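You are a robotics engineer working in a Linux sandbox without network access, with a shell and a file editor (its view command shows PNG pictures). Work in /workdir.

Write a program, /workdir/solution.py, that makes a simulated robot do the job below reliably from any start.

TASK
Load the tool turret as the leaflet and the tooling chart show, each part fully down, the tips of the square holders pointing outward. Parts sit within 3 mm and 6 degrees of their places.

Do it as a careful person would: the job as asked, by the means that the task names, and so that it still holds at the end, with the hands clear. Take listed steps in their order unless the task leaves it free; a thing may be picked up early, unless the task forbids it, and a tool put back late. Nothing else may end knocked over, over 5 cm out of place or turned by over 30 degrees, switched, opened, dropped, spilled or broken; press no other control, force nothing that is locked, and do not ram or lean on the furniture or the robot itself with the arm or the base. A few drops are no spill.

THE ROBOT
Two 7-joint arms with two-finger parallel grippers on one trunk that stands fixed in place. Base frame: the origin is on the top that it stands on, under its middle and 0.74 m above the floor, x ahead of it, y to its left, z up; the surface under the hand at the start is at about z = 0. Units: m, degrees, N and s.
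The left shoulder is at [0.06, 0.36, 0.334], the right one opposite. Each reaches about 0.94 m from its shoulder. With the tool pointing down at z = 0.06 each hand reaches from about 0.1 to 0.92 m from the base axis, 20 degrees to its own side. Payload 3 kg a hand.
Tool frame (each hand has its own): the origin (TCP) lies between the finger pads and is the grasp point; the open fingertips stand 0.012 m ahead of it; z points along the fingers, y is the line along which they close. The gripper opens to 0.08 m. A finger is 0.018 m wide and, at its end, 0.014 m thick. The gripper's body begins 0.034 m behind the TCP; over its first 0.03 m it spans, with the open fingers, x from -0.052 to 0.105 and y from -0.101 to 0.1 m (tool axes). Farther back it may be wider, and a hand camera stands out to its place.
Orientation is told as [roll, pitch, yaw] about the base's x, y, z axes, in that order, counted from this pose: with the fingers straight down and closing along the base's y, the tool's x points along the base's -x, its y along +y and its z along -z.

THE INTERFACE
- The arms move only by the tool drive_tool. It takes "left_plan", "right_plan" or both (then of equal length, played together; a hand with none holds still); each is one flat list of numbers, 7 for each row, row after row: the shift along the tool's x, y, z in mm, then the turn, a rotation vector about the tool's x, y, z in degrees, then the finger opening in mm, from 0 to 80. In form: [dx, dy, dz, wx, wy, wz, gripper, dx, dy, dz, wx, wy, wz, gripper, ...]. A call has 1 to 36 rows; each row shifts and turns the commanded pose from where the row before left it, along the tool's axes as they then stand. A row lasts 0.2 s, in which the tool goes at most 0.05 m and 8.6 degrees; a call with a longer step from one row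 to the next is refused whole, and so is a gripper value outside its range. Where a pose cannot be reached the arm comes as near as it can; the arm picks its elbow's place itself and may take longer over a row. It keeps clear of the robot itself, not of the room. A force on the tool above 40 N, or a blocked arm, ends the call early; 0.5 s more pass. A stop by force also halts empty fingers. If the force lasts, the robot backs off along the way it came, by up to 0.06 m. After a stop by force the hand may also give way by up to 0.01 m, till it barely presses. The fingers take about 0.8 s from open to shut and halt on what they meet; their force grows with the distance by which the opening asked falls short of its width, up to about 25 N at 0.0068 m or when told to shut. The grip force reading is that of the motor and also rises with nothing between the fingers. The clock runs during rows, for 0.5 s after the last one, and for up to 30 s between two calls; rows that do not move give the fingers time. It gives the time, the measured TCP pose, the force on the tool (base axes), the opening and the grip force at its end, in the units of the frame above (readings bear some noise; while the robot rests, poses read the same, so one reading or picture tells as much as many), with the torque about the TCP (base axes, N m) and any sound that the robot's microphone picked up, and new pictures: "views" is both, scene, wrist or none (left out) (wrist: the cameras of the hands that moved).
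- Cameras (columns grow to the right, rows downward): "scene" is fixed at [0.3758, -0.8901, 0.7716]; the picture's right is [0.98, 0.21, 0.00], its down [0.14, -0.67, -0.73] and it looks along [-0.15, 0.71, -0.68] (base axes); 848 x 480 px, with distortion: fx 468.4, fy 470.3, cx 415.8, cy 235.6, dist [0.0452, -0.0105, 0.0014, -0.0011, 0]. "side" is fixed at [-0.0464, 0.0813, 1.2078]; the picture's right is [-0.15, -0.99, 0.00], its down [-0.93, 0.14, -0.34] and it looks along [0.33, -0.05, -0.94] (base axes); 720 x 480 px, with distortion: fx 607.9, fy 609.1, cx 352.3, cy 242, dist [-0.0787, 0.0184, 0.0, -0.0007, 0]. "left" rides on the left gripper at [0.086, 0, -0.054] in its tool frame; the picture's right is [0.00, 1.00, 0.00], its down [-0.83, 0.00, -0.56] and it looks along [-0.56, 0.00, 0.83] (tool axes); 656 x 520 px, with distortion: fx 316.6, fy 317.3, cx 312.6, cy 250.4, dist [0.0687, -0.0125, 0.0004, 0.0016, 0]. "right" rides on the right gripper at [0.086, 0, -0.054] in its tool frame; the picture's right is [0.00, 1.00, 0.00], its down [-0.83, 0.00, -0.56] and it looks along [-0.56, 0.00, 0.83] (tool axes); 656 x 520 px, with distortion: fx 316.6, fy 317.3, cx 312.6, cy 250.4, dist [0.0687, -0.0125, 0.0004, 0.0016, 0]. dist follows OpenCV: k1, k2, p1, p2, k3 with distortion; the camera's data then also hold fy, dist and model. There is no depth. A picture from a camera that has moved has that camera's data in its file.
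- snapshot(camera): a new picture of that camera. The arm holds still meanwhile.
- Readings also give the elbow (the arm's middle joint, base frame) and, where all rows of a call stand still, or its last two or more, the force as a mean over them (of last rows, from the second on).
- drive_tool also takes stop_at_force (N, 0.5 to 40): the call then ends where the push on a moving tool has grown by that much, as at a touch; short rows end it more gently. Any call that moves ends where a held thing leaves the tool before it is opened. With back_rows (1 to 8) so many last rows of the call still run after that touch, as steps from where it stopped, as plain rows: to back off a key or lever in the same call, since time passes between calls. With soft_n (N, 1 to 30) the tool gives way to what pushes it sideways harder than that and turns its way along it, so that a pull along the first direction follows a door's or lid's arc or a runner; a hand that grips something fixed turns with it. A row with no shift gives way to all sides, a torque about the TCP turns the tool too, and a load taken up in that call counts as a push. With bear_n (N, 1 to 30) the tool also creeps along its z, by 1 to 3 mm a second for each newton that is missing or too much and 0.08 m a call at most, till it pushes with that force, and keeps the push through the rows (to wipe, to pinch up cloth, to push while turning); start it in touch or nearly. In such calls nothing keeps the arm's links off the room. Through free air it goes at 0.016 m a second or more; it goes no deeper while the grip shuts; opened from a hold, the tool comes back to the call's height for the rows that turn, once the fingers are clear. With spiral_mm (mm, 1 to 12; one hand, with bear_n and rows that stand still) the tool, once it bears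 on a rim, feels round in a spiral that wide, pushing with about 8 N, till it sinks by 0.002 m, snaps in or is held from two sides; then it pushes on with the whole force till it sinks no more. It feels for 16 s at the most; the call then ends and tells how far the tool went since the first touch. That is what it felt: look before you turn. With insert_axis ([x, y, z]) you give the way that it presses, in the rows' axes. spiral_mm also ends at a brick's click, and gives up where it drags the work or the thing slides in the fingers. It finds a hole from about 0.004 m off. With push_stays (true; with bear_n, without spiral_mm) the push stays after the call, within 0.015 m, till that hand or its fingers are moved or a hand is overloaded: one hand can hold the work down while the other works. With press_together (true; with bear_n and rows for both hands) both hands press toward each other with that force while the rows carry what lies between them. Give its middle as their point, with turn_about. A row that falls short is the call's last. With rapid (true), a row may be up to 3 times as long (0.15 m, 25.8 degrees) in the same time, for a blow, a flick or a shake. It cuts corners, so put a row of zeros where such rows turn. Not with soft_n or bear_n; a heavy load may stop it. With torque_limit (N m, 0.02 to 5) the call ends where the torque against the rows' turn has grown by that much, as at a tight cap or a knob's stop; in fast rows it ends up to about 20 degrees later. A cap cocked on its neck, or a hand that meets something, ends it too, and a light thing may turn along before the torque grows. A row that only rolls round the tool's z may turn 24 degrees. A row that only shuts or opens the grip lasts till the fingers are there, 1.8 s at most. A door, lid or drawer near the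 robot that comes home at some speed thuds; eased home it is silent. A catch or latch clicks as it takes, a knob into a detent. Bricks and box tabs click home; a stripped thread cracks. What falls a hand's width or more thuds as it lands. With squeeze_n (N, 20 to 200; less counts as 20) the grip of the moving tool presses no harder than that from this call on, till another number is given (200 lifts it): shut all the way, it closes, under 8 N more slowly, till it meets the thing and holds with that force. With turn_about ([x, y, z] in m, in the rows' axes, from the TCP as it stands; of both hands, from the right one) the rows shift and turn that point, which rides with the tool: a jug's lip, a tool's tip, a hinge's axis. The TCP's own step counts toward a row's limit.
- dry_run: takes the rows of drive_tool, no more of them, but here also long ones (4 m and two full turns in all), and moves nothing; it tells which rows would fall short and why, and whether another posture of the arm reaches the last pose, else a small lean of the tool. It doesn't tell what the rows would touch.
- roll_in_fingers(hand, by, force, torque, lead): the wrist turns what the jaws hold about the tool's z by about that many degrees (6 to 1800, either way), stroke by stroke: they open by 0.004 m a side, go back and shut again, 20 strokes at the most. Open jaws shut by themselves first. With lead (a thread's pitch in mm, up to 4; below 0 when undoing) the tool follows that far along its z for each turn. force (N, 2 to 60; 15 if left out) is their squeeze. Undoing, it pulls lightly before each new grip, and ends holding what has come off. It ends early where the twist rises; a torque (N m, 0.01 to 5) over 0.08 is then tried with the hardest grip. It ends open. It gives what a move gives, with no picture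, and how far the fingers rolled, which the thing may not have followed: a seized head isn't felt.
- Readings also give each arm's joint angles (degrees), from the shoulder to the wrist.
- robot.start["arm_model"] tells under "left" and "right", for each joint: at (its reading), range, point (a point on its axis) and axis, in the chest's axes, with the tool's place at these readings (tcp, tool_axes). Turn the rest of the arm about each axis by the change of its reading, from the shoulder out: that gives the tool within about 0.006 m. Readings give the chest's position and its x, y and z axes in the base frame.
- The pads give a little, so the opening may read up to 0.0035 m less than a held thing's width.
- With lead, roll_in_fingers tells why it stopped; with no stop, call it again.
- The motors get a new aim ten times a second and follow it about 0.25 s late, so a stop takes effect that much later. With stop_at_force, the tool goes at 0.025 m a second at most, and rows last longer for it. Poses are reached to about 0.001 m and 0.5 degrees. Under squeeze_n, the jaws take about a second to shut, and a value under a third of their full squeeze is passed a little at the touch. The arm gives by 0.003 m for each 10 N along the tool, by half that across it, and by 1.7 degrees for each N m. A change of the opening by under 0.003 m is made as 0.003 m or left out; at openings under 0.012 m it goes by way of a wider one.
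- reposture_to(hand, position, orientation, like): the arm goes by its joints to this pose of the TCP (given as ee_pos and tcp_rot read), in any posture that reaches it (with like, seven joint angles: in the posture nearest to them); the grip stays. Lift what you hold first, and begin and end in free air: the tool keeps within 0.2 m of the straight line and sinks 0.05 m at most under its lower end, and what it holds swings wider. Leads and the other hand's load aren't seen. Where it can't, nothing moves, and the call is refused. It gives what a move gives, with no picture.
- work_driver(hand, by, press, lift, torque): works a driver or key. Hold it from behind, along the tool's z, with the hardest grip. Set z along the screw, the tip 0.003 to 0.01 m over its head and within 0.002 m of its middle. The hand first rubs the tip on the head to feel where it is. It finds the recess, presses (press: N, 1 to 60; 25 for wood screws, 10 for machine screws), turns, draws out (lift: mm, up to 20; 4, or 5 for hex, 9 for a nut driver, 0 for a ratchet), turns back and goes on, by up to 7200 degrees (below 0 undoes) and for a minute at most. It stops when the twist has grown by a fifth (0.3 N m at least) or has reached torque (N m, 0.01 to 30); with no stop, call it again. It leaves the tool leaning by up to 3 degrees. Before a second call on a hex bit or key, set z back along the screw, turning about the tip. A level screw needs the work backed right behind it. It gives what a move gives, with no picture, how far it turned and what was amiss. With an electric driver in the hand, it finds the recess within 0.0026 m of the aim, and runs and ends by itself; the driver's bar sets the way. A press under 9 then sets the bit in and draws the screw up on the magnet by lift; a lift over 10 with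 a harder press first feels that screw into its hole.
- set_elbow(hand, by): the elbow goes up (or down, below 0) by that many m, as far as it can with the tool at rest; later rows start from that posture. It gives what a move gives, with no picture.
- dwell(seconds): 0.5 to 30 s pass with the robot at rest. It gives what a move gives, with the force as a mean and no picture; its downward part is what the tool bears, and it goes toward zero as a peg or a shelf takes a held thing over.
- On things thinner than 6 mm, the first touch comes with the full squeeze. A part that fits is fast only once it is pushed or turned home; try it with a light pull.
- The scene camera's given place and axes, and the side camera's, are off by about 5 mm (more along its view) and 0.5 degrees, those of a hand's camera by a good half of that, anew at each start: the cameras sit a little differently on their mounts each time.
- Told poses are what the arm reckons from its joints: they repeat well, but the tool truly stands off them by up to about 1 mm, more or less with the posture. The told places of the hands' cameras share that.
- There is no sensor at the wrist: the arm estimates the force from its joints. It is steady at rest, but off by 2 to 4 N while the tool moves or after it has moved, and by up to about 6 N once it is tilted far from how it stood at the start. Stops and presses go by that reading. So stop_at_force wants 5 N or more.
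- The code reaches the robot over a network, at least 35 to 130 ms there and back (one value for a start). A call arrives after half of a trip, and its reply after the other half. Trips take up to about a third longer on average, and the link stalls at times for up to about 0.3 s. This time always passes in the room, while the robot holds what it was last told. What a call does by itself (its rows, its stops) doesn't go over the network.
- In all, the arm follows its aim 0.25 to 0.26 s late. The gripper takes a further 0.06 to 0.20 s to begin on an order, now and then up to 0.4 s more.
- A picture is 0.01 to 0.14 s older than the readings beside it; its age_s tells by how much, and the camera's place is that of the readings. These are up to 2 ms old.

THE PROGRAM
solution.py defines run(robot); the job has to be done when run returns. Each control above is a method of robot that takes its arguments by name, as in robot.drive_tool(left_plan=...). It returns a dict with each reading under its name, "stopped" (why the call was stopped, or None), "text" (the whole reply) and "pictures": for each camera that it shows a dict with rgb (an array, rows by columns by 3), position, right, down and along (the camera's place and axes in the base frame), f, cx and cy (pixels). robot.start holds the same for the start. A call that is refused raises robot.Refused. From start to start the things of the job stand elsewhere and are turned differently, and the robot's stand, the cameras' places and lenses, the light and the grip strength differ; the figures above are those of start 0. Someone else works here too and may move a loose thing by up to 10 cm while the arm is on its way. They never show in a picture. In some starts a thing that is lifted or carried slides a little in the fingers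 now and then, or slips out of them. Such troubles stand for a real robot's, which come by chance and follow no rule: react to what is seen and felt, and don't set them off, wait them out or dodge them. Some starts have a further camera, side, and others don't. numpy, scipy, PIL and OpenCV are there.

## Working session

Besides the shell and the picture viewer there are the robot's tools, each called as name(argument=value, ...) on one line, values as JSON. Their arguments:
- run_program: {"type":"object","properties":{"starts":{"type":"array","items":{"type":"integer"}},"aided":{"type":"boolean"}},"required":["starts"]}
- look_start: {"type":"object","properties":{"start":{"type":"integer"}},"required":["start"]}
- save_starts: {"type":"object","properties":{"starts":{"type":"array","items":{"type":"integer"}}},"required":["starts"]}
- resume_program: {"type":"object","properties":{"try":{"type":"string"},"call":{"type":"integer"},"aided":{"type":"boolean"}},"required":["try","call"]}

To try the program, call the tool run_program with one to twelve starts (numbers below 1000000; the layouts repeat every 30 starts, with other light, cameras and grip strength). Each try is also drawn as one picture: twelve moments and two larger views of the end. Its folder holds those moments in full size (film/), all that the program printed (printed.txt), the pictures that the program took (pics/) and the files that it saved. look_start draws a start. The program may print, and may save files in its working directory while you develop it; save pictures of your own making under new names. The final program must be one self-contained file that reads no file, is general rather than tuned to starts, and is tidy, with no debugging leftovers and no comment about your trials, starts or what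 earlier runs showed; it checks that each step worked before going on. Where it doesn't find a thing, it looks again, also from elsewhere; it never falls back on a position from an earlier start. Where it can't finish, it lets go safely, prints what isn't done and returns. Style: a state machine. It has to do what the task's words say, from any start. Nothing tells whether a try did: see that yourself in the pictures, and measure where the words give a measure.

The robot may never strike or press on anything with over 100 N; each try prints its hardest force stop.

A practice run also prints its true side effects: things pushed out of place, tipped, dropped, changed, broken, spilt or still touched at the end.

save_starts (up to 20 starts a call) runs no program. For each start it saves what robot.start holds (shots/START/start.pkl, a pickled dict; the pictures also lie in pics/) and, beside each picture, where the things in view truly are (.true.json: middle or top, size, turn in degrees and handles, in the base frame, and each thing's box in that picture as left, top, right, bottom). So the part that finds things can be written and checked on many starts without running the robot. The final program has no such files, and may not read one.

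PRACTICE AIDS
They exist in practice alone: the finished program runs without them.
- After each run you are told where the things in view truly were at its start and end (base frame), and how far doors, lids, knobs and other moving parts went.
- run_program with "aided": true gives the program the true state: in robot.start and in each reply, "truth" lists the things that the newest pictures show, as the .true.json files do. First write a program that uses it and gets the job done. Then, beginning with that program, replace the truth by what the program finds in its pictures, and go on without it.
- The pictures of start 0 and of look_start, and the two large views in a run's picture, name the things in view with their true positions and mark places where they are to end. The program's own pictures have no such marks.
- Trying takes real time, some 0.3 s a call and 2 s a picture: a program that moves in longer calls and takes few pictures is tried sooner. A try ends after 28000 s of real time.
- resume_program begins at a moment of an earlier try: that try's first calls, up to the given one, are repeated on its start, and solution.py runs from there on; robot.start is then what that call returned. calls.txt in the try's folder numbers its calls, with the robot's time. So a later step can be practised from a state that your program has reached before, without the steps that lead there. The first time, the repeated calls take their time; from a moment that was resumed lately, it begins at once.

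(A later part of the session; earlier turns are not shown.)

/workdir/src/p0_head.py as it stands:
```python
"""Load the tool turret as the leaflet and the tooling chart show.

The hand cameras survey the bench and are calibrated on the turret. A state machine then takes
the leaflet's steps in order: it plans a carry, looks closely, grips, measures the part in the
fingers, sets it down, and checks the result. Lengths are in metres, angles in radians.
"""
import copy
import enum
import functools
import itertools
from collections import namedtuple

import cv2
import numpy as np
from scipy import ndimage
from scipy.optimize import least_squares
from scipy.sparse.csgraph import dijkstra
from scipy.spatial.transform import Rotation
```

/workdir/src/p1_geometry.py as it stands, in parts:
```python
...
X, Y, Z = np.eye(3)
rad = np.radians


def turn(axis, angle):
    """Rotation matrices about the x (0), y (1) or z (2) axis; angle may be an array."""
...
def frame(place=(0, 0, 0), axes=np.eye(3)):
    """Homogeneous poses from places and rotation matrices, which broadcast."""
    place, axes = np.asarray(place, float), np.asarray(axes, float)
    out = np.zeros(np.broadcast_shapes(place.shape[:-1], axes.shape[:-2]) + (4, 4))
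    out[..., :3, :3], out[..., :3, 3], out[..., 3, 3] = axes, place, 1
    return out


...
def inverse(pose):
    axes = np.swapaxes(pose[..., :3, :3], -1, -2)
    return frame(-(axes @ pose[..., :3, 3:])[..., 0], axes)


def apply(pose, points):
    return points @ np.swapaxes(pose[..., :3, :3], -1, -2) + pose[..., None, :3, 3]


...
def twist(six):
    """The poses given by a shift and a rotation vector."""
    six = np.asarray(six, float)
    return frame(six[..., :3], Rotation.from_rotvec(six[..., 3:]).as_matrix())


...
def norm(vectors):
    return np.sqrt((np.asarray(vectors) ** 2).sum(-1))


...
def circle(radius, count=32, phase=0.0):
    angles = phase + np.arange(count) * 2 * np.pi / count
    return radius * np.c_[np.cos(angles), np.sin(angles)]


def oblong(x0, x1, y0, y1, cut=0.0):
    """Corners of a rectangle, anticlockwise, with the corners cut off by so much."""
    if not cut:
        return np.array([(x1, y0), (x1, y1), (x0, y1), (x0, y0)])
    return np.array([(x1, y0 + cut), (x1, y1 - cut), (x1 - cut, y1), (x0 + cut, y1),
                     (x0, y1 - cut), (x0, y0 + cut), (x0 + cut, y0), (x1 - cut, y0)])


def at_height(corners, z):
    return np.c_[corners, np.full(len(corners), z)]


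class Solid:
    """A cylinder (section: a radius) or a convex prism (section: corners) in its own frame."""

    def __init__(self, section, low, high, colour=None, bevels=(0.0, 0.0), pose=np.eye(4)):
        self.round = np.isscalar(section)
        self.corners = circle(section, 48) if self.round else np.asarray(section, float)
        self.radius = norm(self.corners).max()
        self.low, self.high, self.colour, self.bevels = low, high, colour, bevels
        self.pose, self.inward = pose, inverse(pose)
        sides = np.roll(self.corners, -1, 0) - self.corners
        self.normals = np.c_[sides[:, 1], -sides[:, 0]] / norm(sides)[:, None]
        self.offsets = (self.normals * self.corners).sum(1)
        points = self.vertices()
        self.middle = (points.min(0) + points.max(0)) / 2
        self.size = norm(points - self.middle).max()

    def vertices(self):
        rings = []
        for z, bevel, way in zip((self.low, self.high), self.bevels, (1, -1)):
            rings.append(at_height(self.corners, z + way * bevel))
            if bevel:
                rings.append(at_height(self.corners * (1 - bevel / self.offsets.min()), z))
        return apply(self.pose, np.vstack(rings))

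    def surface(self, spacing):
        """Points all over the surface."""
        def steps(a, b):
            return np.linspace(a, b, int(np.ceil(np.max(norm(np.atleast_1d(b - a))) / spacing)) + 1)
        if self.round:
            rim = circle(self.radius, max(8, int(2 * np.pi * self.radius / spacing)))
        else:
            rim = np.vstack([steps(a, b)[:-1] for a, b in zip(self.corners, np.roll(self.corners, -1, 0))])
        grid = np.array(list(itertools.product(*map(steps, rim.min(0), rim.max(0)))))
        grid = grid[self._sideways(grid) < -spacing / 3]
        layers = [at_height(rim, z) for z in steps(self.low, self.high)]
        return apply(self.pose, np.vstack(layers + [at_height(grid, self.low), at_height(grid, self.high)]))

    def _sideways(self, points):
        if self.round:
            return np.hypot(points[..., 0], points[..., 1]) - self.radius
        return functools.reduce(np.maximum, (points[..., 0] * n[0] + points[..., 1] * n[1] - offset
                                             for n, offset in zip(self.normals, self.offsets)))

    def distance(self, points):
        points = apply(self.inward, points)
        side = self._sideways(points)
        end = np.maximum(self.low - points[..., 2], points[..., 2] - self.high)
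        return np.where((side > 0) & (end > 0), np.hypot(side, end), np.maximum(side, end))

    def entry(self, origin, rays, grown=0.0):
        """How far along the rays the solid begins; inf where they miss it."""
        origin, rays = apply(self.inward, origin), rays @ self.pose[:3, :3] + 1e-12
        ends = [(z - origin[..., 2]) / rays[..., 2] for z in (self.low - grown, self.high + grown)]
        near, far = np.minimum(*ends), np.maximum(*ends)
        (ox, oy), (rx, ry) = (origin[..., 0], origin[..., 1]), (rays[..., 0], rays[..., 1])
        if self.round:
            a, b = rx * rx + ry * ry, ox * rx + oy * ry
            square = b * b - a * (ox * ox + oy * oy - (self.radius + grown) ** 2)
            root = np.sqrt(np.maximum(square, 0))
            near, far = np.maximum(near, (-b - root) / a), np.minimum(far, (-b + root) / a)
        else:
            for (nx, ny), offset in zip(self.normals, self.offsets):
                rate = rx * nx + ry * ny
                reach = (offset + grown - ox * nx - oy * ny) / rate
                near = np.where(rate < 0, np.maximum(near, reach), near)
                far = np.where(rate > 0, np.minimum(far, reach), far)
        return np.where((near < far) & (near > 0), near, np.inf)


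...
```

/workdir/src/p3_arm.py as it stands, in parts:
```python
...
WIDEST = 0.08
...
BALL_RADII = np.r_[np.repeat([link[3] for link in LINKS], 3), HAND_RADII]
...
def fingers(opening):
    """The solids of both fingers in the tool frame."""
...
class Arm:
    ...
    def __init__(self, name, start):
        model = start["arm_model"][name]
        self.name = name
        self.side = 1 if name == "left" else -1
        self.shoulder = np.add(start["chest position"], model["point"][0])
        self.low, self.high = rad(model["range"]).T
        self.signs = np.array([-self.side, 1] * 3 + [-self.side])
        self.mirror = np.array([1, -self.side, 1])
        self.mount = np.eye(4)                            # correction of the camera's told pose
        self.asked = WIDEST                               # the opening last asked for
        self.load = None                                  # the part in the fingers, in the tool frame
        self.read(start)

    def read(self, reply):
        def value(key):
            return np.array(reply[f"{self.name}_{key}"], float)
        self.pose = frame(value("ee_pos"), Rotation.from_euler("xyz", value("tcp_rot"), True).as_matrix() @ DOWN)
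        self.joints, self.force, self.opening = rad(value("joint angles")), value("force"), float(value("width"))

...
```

View /workdir/view/a.png

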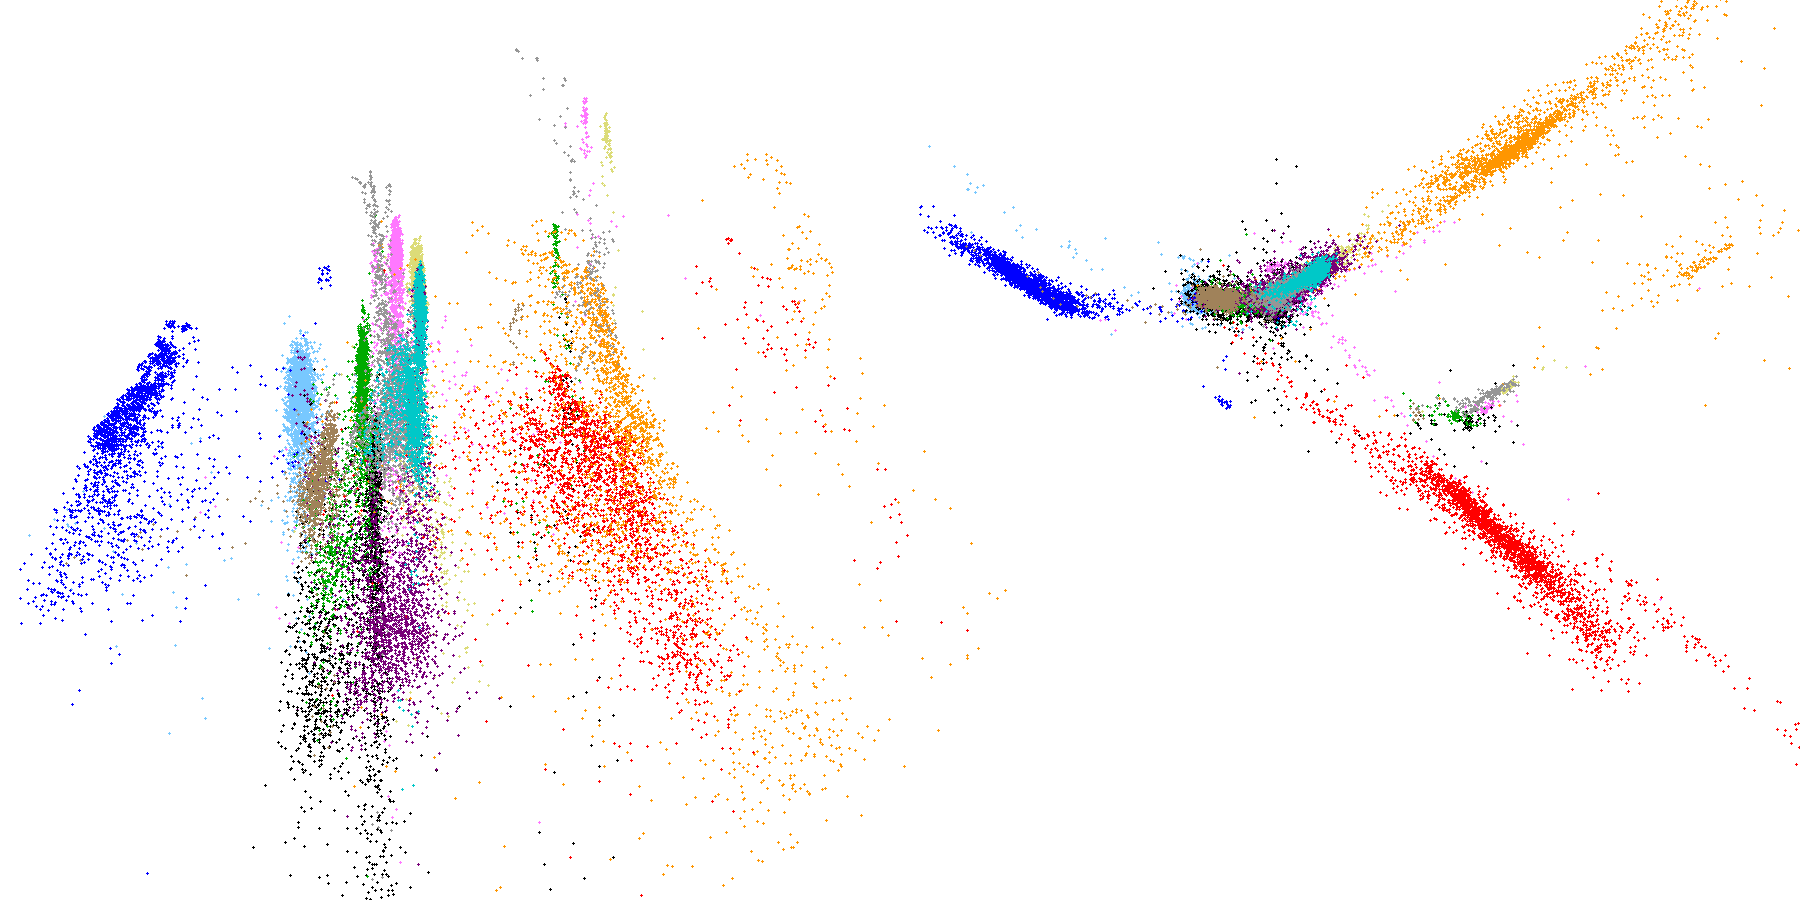

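```bash
cd /workdir; python - <<'E'
s=open('src/p1_geometry.py').read()
a=s.index('class Solid:')
s=s[:a]+'''class Solid:
    """A cylinder (section: a radius) or a convex prism (section: corners) in its own frame."""

    def __init__(self, section, low, high, colour="any", bevels=(0.0, 0.0), pose=np.eye(4)):
        self.round = np.isscalar(section)
        self.corners = circle(section, 48) if self.round else np.asarray(section, float)
        self.radius = norm(self.corners).max()
        self.low, self.high, self.colour = low, high, colour
        self.pose, self.inward = pose, inverse(pose)
        sides = np.roll(self.corners, -1, 0) - self.corners
        self.normals = np.c_[sides[:, 1], -sides[:, 0]] / norm(sides)[:, None]
        self.offsets = (self.normals * self.corners).sum(1)
        rings = []
        for z, bevel, way in zip((low, high), bevels, (1, -1)):
            rings.append(at_height(self.corners, z + way * bevel))
            if bevel:
                rings.append(at_height(self.corners * (1 - bevel / self.offsets.min()), z))
        self.vertices = apply(pose, np.vstack(rings))
        self.middle = (self.vertices.min(0) + self.vertices.max(0)) / 2

    def surface(self, spacing):
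        """Points all over the surface."""
        def steps(a, b):
            return np.linspace(a, b, int(np.ceil(norm(np.atleast_1d(b - a)) / spacing)) + 1)
        if self.round:
            rim = circle(self.radius, max(8, int(2 * np.pi * self.radius / spacing)))
        else:
            rim = np.vstack([steps(a, b)[:-1] for a, b in zip(self.corners, np.roll(self.corners, -1, 0))])
        grid = np.array(list(itertools.product(*map(steps, rim.min(0), rim.max(0)))))
        grid = grid[self.sideways(grid) < -spacing / 3]
        layers = [at_height(rim, z) for z in steps(self.low, self.high)]
        return apply(self.pose, np.vstack(layers + [at_height(grid, self.low), at_height(grid, self.high)]))

    def sideways(self, points):
        if self.round:
            return np.hypot(points[..., 0], points[..., 1]) - self.radius
        return functools.reduce(np.maximum, (points[..., 0] * nx + points[..., 1] * ny - offset
                                             for (nx, ny), offset in zip(self.normals, self.offsets)))

    def distance(self, points):
        points = apply(self.inward, points)
        side = self.sideways(points)
        end = np.maximum(self.low - points[..., 2], points[..., 2] - self.high)
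        return np.where((side > 0) & (end > 0), np.hypot(side, end), np.maximum(side, end))

    def entry(self, cameras, rays, grown=0.0):
        """The depth at which each ray (3, n) of cameras at these poses meets the solid, else inf."""
        cameras = (self.inward @ cameras).astype(np.float32)
        ox, oy, oz = np.moveaxis(cameras[..., :3, 3:], -2, 0)
        rx, ry, rz = np.moveaxis(cameras[..., :3, :3], -2, 0) @ rays + 1e-9
        ends = [(float(z) - oz) / rz for z in (self.low - grown, self.high + grown)]
        near, far = np.minimum(*ends), np.maximum(*ends)
        if self.round:
            a, b = rx * rx + ry * ry, ox * rx + oy * ry
            root = np.sqrt(np.maximum(b * b - a * (ox * ox + oy * oy - float(self.radius + grown) ** 2), 0))
            near, far = np.maximum(near, (-b - root) / a), np.minimum(far, (root - b) / a)
        else:
            for (nx, ny), offset in zip(self.normals.tolist(), self.offsets.tolist()):
                rate = rx * nx + ry * ny + 1e-9
                reach = (offset + grown - ox * nx - oy * ny) / rate
                near = np.maximum(near, reach * (rate < 0))
                far = np.minimum(far, np.where(rate > 0, reach, np.inf))
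        return np.where((near < far) & (near > 0) & (self.high - self.low > -2 * grown), near, np.inf)


def box(x0, x1, y0, y1, low, high, colour="any"):
    return Solid(oblong(x0, x1, y0, y1), low, high, colour)


def profile_xz(corners, half_width, colour="any"):
    """A prism whose section lies in the x-z plane."""
    return Solid(corners, -half_width, half_width, colour, pose=frame(axes=turn(0, np.pi / 2)))
'''
open('src/p1_geometry.py','w').write(s)
E
cat > src/p2_things.py <<'E'


# ---------------------------------------------------------------------- the things of the job

Socket = namedtuple("Socket", "x y top floor radius")
Hold = namedtuple("Hold", "width heights spins offsets", defaults=((0,), (0.0,)))


class Kind:
    """The shape of a sort of thing. Its z axis points up when it stands, from its foot at 0.

    faces are flat shapes that show on the solids; lying gives tilt and spin of its other rests.
    """

    def __init__(self, name, solids, faces=(), sockets=(), holds=(), lying=()):
        self.name, self.solids, self.faces, self.sockets, self.holds = name, solids, list(faces), sockets, holds
        self.symmetric = all(solid.round for solid in solids)
        self.rests = [turn(1, rad(tilt)) @ turn(2, rad(spin)) for tilt, spin in [(0, 0), *lying]]
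        self.vertices = np.vstack([solid.vertices for solid in solids])
        self.length = self.vertices[:, 2].max()
        self.key = max(solids, key=lambda solid: solid.radius ** 2 * (solid.high - solid.low) ** 0.3)
        self.middle = self.key.middle * (1, 1, 0) + Z * self.length / 2
        self.size = norm(self.vertices - self.middle).max()
        self.shank = solids[0]

    @functools.cached_property
    def surface(self):
        return np.vstack([solid.surface(0.008) for solid in self.solids])

    def resting(self, xy, axes, level=0.0):
        """Poses with the key solid over xy and the lowest point at that level."""
        place = -(axes @ self.key.middle)
        place[..., :2] += xy
        place[..., 2] = level - (axes[..., 2, :] @ self.vertices.T).min(-1)
        return frame(place, axes)


def face(section, z, colour, xy=(0, 0)):
    return Solid(section, z, z + 0.0002, colour, pose=frame((*xy, 0)))


def shank(length, colour="steel", radius=0.01):
    return Solid(radius, 0, length, colour, (0.001, 0))


ROUND = Kind("round holder", [shank(0.032), Solid(0.0195, 0.032, 0.068, "black", (0.001, 0.001))],
             faces=[face(0.0108, 0.068, "dark")], sockets=[Socket(0, 0, 0.068, 0.038, 0.0108)],
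             holds=[Hold(0.039, (0.054, 0.06, 0.046)), Hold(0.02, (0.012,))], lying=[(90, 0)])
SQUARE = Kind("square holder",
              [shank(0.032), Solid(oblong(-0.02, 0.02, -0.02, 0.02), 0.032, 0.062, "grey", (0.001, 0.001)),
               box(0.02, 0.04, -0.006, 0.006, 0.045, 0.056, "black"),
               Solid([(0.034, -0.005), (0.04, -0.005), (0.044, 0.005), (0.034, 0.005)], 0.056, 0.059, "gold")],
              faces=[face(0.004, 0.064, "black", (x, 0)) for x in (-0.009, 0.009)],
              holds=[Hold(0.04, (0.049, 0.055), (0, 180)), Hold(0.04, (0.037, 0.047), (90, 270), (0.016, 0.019, 0.022))],
              lying=[(90, 90), (90, 180), (90, 270)])
STOPPER = Kind("red stopper", [shank(0.02, "red"), Solid(0.017, 0.02, 0.024, "red", (0.0005, 0.001)),
                               Solid(0.0095, 0.024, 0.044, "red", (0, 0.0015))],
               holds=[Hold(0.019, (0.036, 0.039, 0.042)), Hold(0.02, (0.008, 0.005, 0.002))],
               lying=[(70, 0)])
SLEEVE = Kind("sleeve", [shank(0.026, "gold"), Solid(0.014, 0.026, 0.038, "gold", (0.0005, 0.001))],
              faces=[face(0.0068, 0.038, "brown")], sockets=[Socket(0, 0, 0.038, -0.004, 0.0068)],
              holds=[Hold(0.028, (0.0375, 0.041, 0.033), offsets=(0.0, 0.003)), Hold(0.02, (0.008,))],
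              lying=[(81, 0), (180, 0)])
STOP = Kind("stock stop", [shank(0.044), Solid(0.016, 0.044, 0.068, "blue", (0.001, 0.002))],
            holds=[Hold(0.032, (0.056, 0.062)), Hold(0.02, (0.012,))], lying=[(83, 0), (180, 0)])
DRILL = Kind("twist drill", [Solid(0.006, 0, 0.116, "black", (0.001, 0.003))],
             holds=[Hold(0.012, (0.091, 0.1, 0.075), offsets=(0.0, 0.008))], lying=[(90, 0)])
REAMER = Kind("reamer", [shank(0.05, radius=0.006), Solid(0.0065, 0.05, 0.09, "steel")],
              holds=[Hold(0.013, (0.066, 0.076), offsets=(0.0, 0.008))], lying=[(90, 0)])
BORING_BAR = Kind("boring bar", [Solid(0.01, 0, 0.046, "steel", (0.001, 0.003)), Solid(0.007, 0.046, 0.078, "steel"),
                                 Solid(0.007, 0.078, 0.085, "gold"), Solid(0.007, 0.085, 0.092, "steel", (0, 0.001))],
                  holds=[Hold(0.014, (0.068, 0.078), offsets=(0.0, 0.004))], lying=[(90, 0)])

# The leaflet's steps 2 to 5 with the chart's stations, numbered anticlockwise from the arrow.
STEPS = [[(SQUARE, 1), (SQUARE, 6), (STOPPER, 3), (STOPPER, 8)],
         [(ROUND, 2), (ROUND, 4), (ROUND, 5), (ROUND, 7)],
         [(SLEEVE, 2), (SLEEVE, 5)],
         [(STOP, 7), (BORING_BAR, 4), (REAMER, 5), (DRILL, 2)]]
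PARTS = Counter(kind for step in STEPS for kind, _ in step)

DECK, HUB = 0.056, 0.066
STATIONS = circle(0.086, 8, np.pi)


def octagon(across):
    return circle(across / 2 / np.cos(np.pi / 8), 8, np.pi / 8)


TURRET = Kind("turret", [Solid(octagon(0.228), 0, DECK, "metal"), Solid(octagon(0.132), DECK, HUB, "metal"),
                         box(-0.013, 0.013, -0.135, 0.135, 0, 0.008, "blue")],
              faces=[face(0.011, DECK, "black", xy) for xy in STATIONS]
              + [face(oblong(-0.009, 0.009, -0.009, 0.009), HUB, "paper", xy) for xy in circle(0.053, 8)]
              + [face([(-0.043, 0.0), (-0.032, -0.008), (-0.032, 0.008)], HUB, "gold")],
              sockets=[Socket(x, y, DECK, 0.018, 0.0108) for x, y in STATIONS])


def stand(name, length, width, height, holes):
    return Kind(name, [Solid(oblong(-length / 2, length / 2, -width / 2, width / 2, 0.005), 0, height, "cream")],
                faces=[face(radius, height, "black", (x, y)) for x, y, radius in holes],
                sockets=[Socket(x, y, height, 0.004, radius) for x, y, radius in holes])


def board(name, width):
    return Kind(name, [profile_xz([(-0.097, 0), (0.06, 0), (0.097, 0.259), (0.088, 0.265)], width / 2, "paper")])


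HOLDER_STAND = stand("holder stand", 0.132, 0.132, 0.038,
                     [(x, y, 0.011) for x in (-0.038, 0.038) for y in (-0.038, 0.038)])
TOOL_STAND = stand("tool stand", 0.162, 0.052, 0.032, [(-0.055, 0, 0.011), (0, 0, 0.007), (0.055, 0, 0.011)])
LEAFLET, CHART = board("leaflet", 0.42), board("tooling chart", 0.34)
FURNITURE = Counter({TURRET: 1, LEAFLET: 1, CHART: 1, HOLDER_STAND: 2, TOOL_STAND: 2})
MAST = Kind("camera mast", [Solid(0.052, 0, 0.08), box(-0.115, 0.078, -0.034, 0.034, 0.07, 0.105),
                            Solid(0.028, 0, 0.9, pose=frame((0, 0, 0.1), turn(1, rad(-11))))])
FOOT = Kind("arm's foot", [Solid(0.073, 0, 0.06, "metal"), Solid(0.064, 0.06, 0.15, "metal"),
                           Solid(oblong(-0.157, 0.025, -0.097, 0.097, 0.01), 0, 0.022, "metal"),
                           Solid(oblong(-0.13, 0.03, -0.088, 0.088, 0.025), 0.022, 0.11, "metal")])


class Thing:
    """A thing at a pose in the base frame."""

    def __init__(self, kind, pose=np.eye(4)):
        self.kind, self.pose = kind, pose

    @property
    def middle(self):
        return self.pose[:3, :3] @ self.kind.middle + self.pose[:3, 3]

    @property
    def axis(self):
        return self.pose[:3, 2]

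    def distance(self, points):
        local = apply(inverse(self.pose), points)
        return np.min([solid.distance(local) for solid in self.kind.solids], 0)

    def seat(self, socket, kind):
        """The pose of a part of that kind when it is fully down in the socket."""
        wide = [solid.low for solid in kind.solids if solid.radius > socket.radius]
        depth = min([socket.top - socket.floor] + wide)
        return self.pose @ frame((socket.x, socket.y, socket.top - depth))


def clearance(things, points, radii=0.0, enough=0.05):
    """The least gap, at most `enough`, from each set of balls (sets, balls, 3) to things and bench."""
    gaps = np.minimum((points[..., 2] - radii).min(-1), enough)
    low, high = points.min(-2), points.max(-2)
    reach = enough + np.max(radii)
    for thing in things:
        corners = apply(thing.pose, thing.kind.vertices)
        near = norm(np.maximum(np.maximum(low - corners.max(0), corners.min(0) - high), 0)) < reach
        if near.any():
            gaps[near] = np.minimum(gaps[near], (thing.distance(points[near]) - radii).min(-1))
    return gaps
E
sed -i 's/from collections import namedtuple/from collections import Counter, namedtuple/' src/p0_head.py
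cat > src/p4_vision.py <<'E'


# ------------------------------------------------------------------------------------ vision

# Ranges of lightness, warmth and greenness: logarithms, against a grey as light as the bench.
COLOURS = {"any": ((-9, 9), (-9, 9), (-9, 9)),
           "bench": ((-1.6, 0.6), (-0.52, -0.21), (-0.1, 0.1)),
           "black": ((-9, -0.25), (-0.21, 0.35), (-0.15, 0.15)),
           "dark": ((-9, -1.1), (-0.3, 0.35), (-0.2, 0.2)),
           "grey": ((-1.0, 0.5), (-0.21, 0.06), (-0.08, 0.06)),
           "metal": ((-1.3, 2), (-0.21, 0.11), (-0.08, 0.06)),
           "steel": ((-0.8, 2), (-0.27, 0.14), (-0.08, 0.06)),
           "cream": ((-0.9, 1.1), (0.12, 0.36), (0.02, 0.13)),
           "paper": ((0.15, 1.2), (0.0, 0.15), (-0.04, 0.04)),
           "red": ((-9, 2), (0.35, 9), (-9, -0.18)),
           "gold": ((-1.7, 2), (0.42, 9), (0.04, 9)),
           "brown": ((-9, 0.1), (0.1, 9), (-0.05, 9)),
           "blue": ((-2, 2), (-9, -0.62), (-0.15, 0.25))}
FLAGS = {name: 1 << i for i, name in enumerate(COLOURS)}
SHADES = np.array([(1 / 3, 1 / 3, 1 / 3), (1, 0, -1), (-0.5, 1, -0.5)], np.float32)
BENCH_TINT = np.exp([-0.178, 0, 0.178])

# The ways in which a pose may change, as shifts and turns of a telling size.
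ON_THE_LEVEL = np.diag([1, 1, 0, 0, 0, 20.0])[[0, 1, 5]]
ANY_WAY = np.diag([1, 1, 1, 30, 30, 30.0])


def moved(pose, pivot, six):
    """The pose after a turn about its point `pivot` and a shift, both along the base's axes."""
    change = twist(six)
    place = (pose[..., :3, :3] @ pivot + pose[..., :3, 3])
    return frame(place) @ change @ frame(-place) @ pose


def paint(solids, cameras, rays):
    """Depth and colour flag of the nearest solid along the rays of the cameras."""
    depth, flags = np.float32(np.inf), np.uint16(0)
    for solid in solids:
        entry = solid.entry(cameras, rays)
        depth, flags = np.minimum(depth, entry), np.where(entry < depth, np.uint16(FLAGS[solid.colour]), flags)
    return depth, flags


class View:
    """An undistorted picture of a hand camera, without what the arms hide."""

    def __init__(self, arm, other, picture):
        self.arm, self.tool = arm, arm.pose
        axes = np.column_stack([picture[key] for key in ("right", "down", "along")])
        self.told = frame(picture["position"], Rotation.from_matrix(axes).as_matrix())
        self.focal = np.array([picture["f"], picture.get("fy", picture["f"])])
        self.centre = np.array([picture["cx"], picture["cy"]])
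        lens = np.vstack([np.c_[np.diag(self.focal), self.centre], Z])
        rgb = np.asarray(picture["rgb"], np.uint8)
        self.size = np.array(rgb.shape[1::-1])
        source = cv2.initUndistortRectifyMap(lens, np.array(picture.get("dist", [0] * 5), float), None, lens,
                                             rgb.shape[1::-1], cv2.CV_32FC2)[0]
        self.rgb = cv2.remap(rgb, source, None, cv2.INTER_CUBIC)
        hidden = ((source < 2) | (source > self.size - 3)).any(2).astype(np.uint8)
        for solid in fingers(arm.opening) + [box(-0.024, 0.024, -0.1, 0.1, -0.036, -0.0345)]:
            corners = cv2.convexHull(self.project(apply(arm.pose, solid.vertices)).astype(np.int32))
            cv2.fillConvexPoly(hidden, corners, 1)
        balls = np.vstack([arm.balls(arm.joints)[:21], other.balls(other.joints)])
        for ball, radius in zip(balls, np.r_[BALL_RADII[:21], BALL_RADII]):
            rim = ball + radius * SPHERE
            if self.depth(rim).min() > 0.03:
                cv2.fillConvexPoly(hidden, cv2.convexHull(self.project(rim).astype(np.int32)), 1)
        self.open = cv2.dilate(hidden, np.ones((7, 7))) == 0
        self.flags = self.shades = None

    @property
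    def pose(self):
        return self.told @ self.arm.mount

    def develop(self):
        """Sorts the pixels into colours, by the camera's white balance."""
        image = cv2.GaussianBlur(self.rgb.astype(np.float32), (0, 0), 0.7) / self.arm.white.astype(np.float32)
        shades = np.log(cv2.GaussianBlur(image, (0, 0), 0.7) + 0.04) @ SHADES.T
        self.flags = np.zeros(self.open.shape, np.uint16)
        for name, ranges in COLOURS.items():
            low, high = np.array(ranges, float).T
            self.flags[self.open & (cv2.inRange(shades, low, high) > 0)] |= FLAGS[name]
        self.shades = image @ (SHADES.T * np.float32([1, 1.5, 1.5]))

    def depth(self, points):
        return (points - self.pose[:3, 3]) @ self.pose[:3, 2]

    def project(self, points):
        pose = self.pose
        local = (points - pose[:3, 3]) @ pose[:3, :3]
        return local[..., :2] / np.maximum(local[..., 2:], 0.005) * self.focal + self.centre

    def rays(self, pixels):
        return np.vstack([((pixels - self.centre) / self.focal).T, np.ones(len(pixels))]).astype(np.float32)

    def flags_at(self, pixels):
        """Colour flags; 0 where the picture shows nothing."""
        u, v = np.moveaxis(np.clip(pixels + 0.5, 0, self.size - 1).astype(int), -1, 0)
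        return self.flags[v, u]

    def across(self, things, pixels):
        """The things that may show at these pixels, each with the camera's pose in its frame."""
        for thing in things:
            corners = apply(thing.pose, thing.kind.vertices)
            depths, outline = self.depth(corners), self.project(corners)
            if depths.max() > 0 and (depths.min() < 0.01 or ((outline.max(0) > pixels.min(0) - 5)
                                                             & (outline.min(0) < pixels.max(0) + 5)).all()):
                yield thing, inverse(thing.pose) @ self.pose

    def expect(self, things, pixels):
        """Depth and colour flag that the things would give at these pixels."""
        rays = self.rays(pixels)
        depth, flags = np.full(len(pixels), np.inf), np.full(len(pixels), FLAGS["any"], np.uint16)
        for thing, camera in self.across(things, pixels):
            entry, colour = paint(thing.kind.solids + thing.kind.faces, camera, rays)
            depth, flags = np.minimum(depth, entry), np.where(entry < depth, colour, flags)
        return depth, flags

    def outline(self, thing, things):
        """Points (in the thing's frame) on its visible edges, their normals in the picture, their colours."""
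        found = []
        for solid in thing.kind.solids + thing.kind.faces:
            corners = apply(thing.pose, solid.vertices)
            if self.depth(corners).min() < 0.02:
                continue
            pixels = self.project(corners)
            loop = cv2.convexHull(pixels.astype(np.float32), returnPoints=False)[:, 0]
            loop = np.r_[loop, loop[0]]
            sides = np.diff(pixels[loop], axis=0)
            run = np.r_[0, np.cumsum(norm(sides))]
            at = np.arange(1.0, run[-1], max(3, run[-1] / 90))
            side = sides[np.searchsorted(run, at) - 1]
            found.append(np.column_stack([*(np.interp(at, run, values) for values in solid.vertices[loop].T),
                                          side[:, ::-1] * (1, -1) / norm(side)[:, None], at * 0 + FLAGS[solid.colour]]))
        found = np.vstack(found + [np.zeros((0, 6))])
        found = found[self.flags_at(self.project(apply(thing.pose, found[:, :3]))) > 0]
        if len(found):
            points = apply(thing.pose, found[:, :3])
            pixels, limit = self.project(points), self.depth(points) - 0.001
            visible = np.ones(len(found), bool)
            for other, camera in self.across([thing] + [other for other in things if other is not thing], pixels):
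                for solid in other.kind.solids:
                    visible &= solid.entry(camera, self.rays(pixels), -0.0005 if other is thing else 0.0005) > limit
            found = found[visible]
        return found[:, :3], found[:, 3:5], found[:, 5].astype(np.uint16)


class Edges:
    """The edges that a view shows near the outline of a thing."""

    def __init__(self, view, thing, things, reach):
        self.view = view
        self.points, self.normals, colours = view.outline(thing, things)
        reach = max(2.0, reach * view.focal[0] / max(view.depth(thing.middle), 0.05))
        offsets = np.arange(-int(2 * reach) - 3, int(2 * reach) + 4) / 2
        pixels = view.project(apply(thing.pose, self.points))
        lines = pixels[:, None] + offsets[:, None] * self.normals[:, None]
        along = (self.normals[:, ::-1] * (1, -1))[:, None]
        shades = sum(ndimage.map_coordinates(view.shades, np.broadcast_arrays(
            *np.moveaxis(lines + k * along, -1, 0)[::-1, ..., None], np.arange(3)), order=1, mode="nearest")
            for k in (-1, 0, 1)) / 3
        slopes = norm(shades[:, 2:] - shades[:, :-2])
        before, slope, after = slopes[:, :-2], slopes[:, 1:-1], slopes[:, 2:]
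        inside, outside = (view.flags_at(lines[:, 2:-2] + k * self.normals[:, None]) for k in (-2, 2))
        strength = slope / (shades[:, 2:-2, 0] + 0.15)
        merit = ((slope >= before) & (slope > after) & (inside > 0) & (outside > 0) & (strength > 0.035)) * (
            np.sqrt(strength) * np.where(inside & colours[:, None], 1, 0.3) * np.exp(-(offsets[2:-2] / reach) ** 2))
        best = np.arange(len(pixels)), merit.argmax(1)
        peak = (after - before)[best] / np.maximum(2 * (2 * slope - before - after)[best], 1e-6)
        self.found = pixels + (offsets[2:-2][best[1]] + np.clip(peak, -0.5, 0.5) / 2)[:, None] * self.normals
        self.weights = (merit[best] > 0) * np.minimum(strength[best] / 0.12, 1)
        self.slack = reach / 4

    def errors(self, pose):
        """How many pixels the edges lie outside the outline of the thing at that pose."""
        return ((self.found - self.view.project(apply(pose, self.points))) * self.normals).sum(1)


def adjust(edges, poses, count):
    """Parameters, of about unit size, for which poses(parameters) make the outlines meet the edges."""
    def errors(parameters):
        return np.concatenate([edge.errors(pose) for edge, pose in zip(edges, poses(parameters))])
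    weights = np.concatenate([edge.weights for edge in edges])
    slack = np.concatenate([edge.weights * 0 + edge.slack for edge in edges])
    parameters = np.zeros(count)
    start = errors(parameters)
    slopes = np.column_stack([errors(step) - start for step in np.eye(count) * 0.01]) / 0.01
    for _ in range(8):
        weighted = slopes.T * weights / (1 + ((start + slopes @ parameters) / slack) ** 2)
        parameters = -np.linalg.solve(weighted @ slopes + 2 * np.eye(count), weighted @ start)
    return parameters


def fit(thing, views, things, ways, reach=0.004):
    """Moves the thing in the given ways onto its edges; tells what share of its outline is on one."""
    for share in (1, 1, 0.5, 0.25, 0.25):
        edges = [Edges(view, thing, things, reach * share) for view in views]
        def posed(parameters):
            return moved(thing.pose, thing.kind.middle, 0.004 * parameters @ ways)
        thing.pose = posed(adjust(edges, lambda parameters: itertools.repeat(posed(parameters)), len(ways)))
    met = np.concatenate([(edge.weights > 0) * np.exp(-edge.errors(thing.pose) ** 2 / 2) for edge in edges])
    return met.sum() / (len(met) + 5)


class Patch:
    """The colours that a view shows around a place, and how far known things account for them."""

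    def __init__(self, view, place, radius, grain, things):
        ray = view.rays(view.project(place[None]))[:, 0]
        count = int(radius / grain * norm(ray) ** 2) + 1
        grid = np.mgrid[-count:count + 1, -count:count + 1].reshape(2, -1).T
        across = np.cross(np.c_[grid * grain, np.zeros(len(grid))], ray / norm(ray))
        pixels = view.project(place) + grid[norm(across) < radius] * grain * view.focal / view.depth(place)
        pixels = pixels[view.flags_at(pixels) > 0]
        self.camera, self.rays, self.flags = view.pose, view.rays(pixels), view.flags_at(pixels)
        self.depth, expected = view.expect(things, pixels) if len(pixels) else (np.zeros(0), self.flags)
        self.explained = (self.flags & expected) > 0

    def tally(self, solids, poses):
        """For each pose: how many samples it covers, matches in colour, and takes from known things."""
        depth, flags = paint(solids, inverse(poses) @ self.camera, self.rays)
        covered = depth < self.depth
        return np.array([covered.sum(-1), (covered & (flags & self.flags > 0)).sum(-1),
                         (covered & self.explained).sum(-1)])


class Evidence:
    """Weighs poses of things near a place against the nearest views that show it."""

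    def __init__(self, views, place, radius, grain, things, count=5):
        views = sorted((view for view in views if view.depth(place) > 0.04), key=lambda view: norm(view.pose[:3, 3] - place))
        around = place + radius / 3 * SPHERE
        self.views = [view for view in views if (view.flags_at(view.project(around)) > 0).mean() > 0.6][:count]
        self.patches = [Patch(view, place, radius, grain, things) for view in self.views]
        self.grain = grain

    def weigh(self, solids, poses):
        """The area that poses would newly explain, the share of it in their own area, and their colour match."""
        covered, matched, taken = sum((patch.tally(solids, poses) for patch in self.patches), np.zeros((3, len(poses))))
        return ((matched - taken - 0.15 * (covered - matched)) * self.grain ** 2,
                (matched - taken) / (covered + 8), matched / (covered + 8))

    def climb(self, kind, poses, ways, step, chance):
        """The best pose that random steps of dwindling length lead to from the given ones."""
        for keep in (6, 4, 3, 2, 2, 1, 1, 1):
            changes = chance.normal(0, step, (len(poses), 8 + 16 // len(poses), len(ways))) @ ways
            changes[:, 0] = 0
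            tries = moved(poses[:, None], kind.key.middle, changes.reshape(-1, 6)).reshape(changes.shape[:2] + (4, 4))
            gains = self.weigh(kind.solids, tries.reshape(-1, 4, 4))[0].reshape(len(poses), -1)
            poses = tries[np.arange(len(poses)), gains.argmax(1)][np.argsort(-gains.max(1))[:keep]]
            step *= 0.72
        return poses[0]
E
python - <<'E'
s=open('/workdir/src/p1_geometry.py').read()
s=s.replace('''rad = np.radians
''','''rad = np.radians
SPHERE = np.array([way / np.linalg.norm(way) for way in itertools.product((-1, 0, 1), repeat=3) if any(way)])
''')
s=s.replace('''    return frame(six[..., :3], Rotation.from_rotvec(six[..., 3:]).as_matrix())''','''    axes = Rotation.from_rotvec(six[..., 3:].reshape(-1, 3)).as_matrix()
    return frame(six[..., :3], axes.reshape(six.shape[:-1] + (3, 3)))''')
open('/workdir/src/p1_geometry.py','w').write(s)
s=open('/workdir/src/p4_vision.py').read()
s=s.replace("tries = moved(poses[:, None], kind.key.middle, changes.reshape(-1, 6)).reshape(changes.shape[:2] + (4, 4))","tries = moved(poses[:, None], kind.key.middle, changes)")
open('/workdir/src/p4_vision.py','w').write(s)
s=open('/workdir/src/p3_arm.py').read()
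s=s.replace("""        self.asked = WIDEST  ""","""        self.white = None                                 # how the camera shows a grey as light as the bench
        self.asked = WIDEST  """)
open('/workdir/src/p3_arm.py','w').write(s)
E
```

```text
(no output)
```

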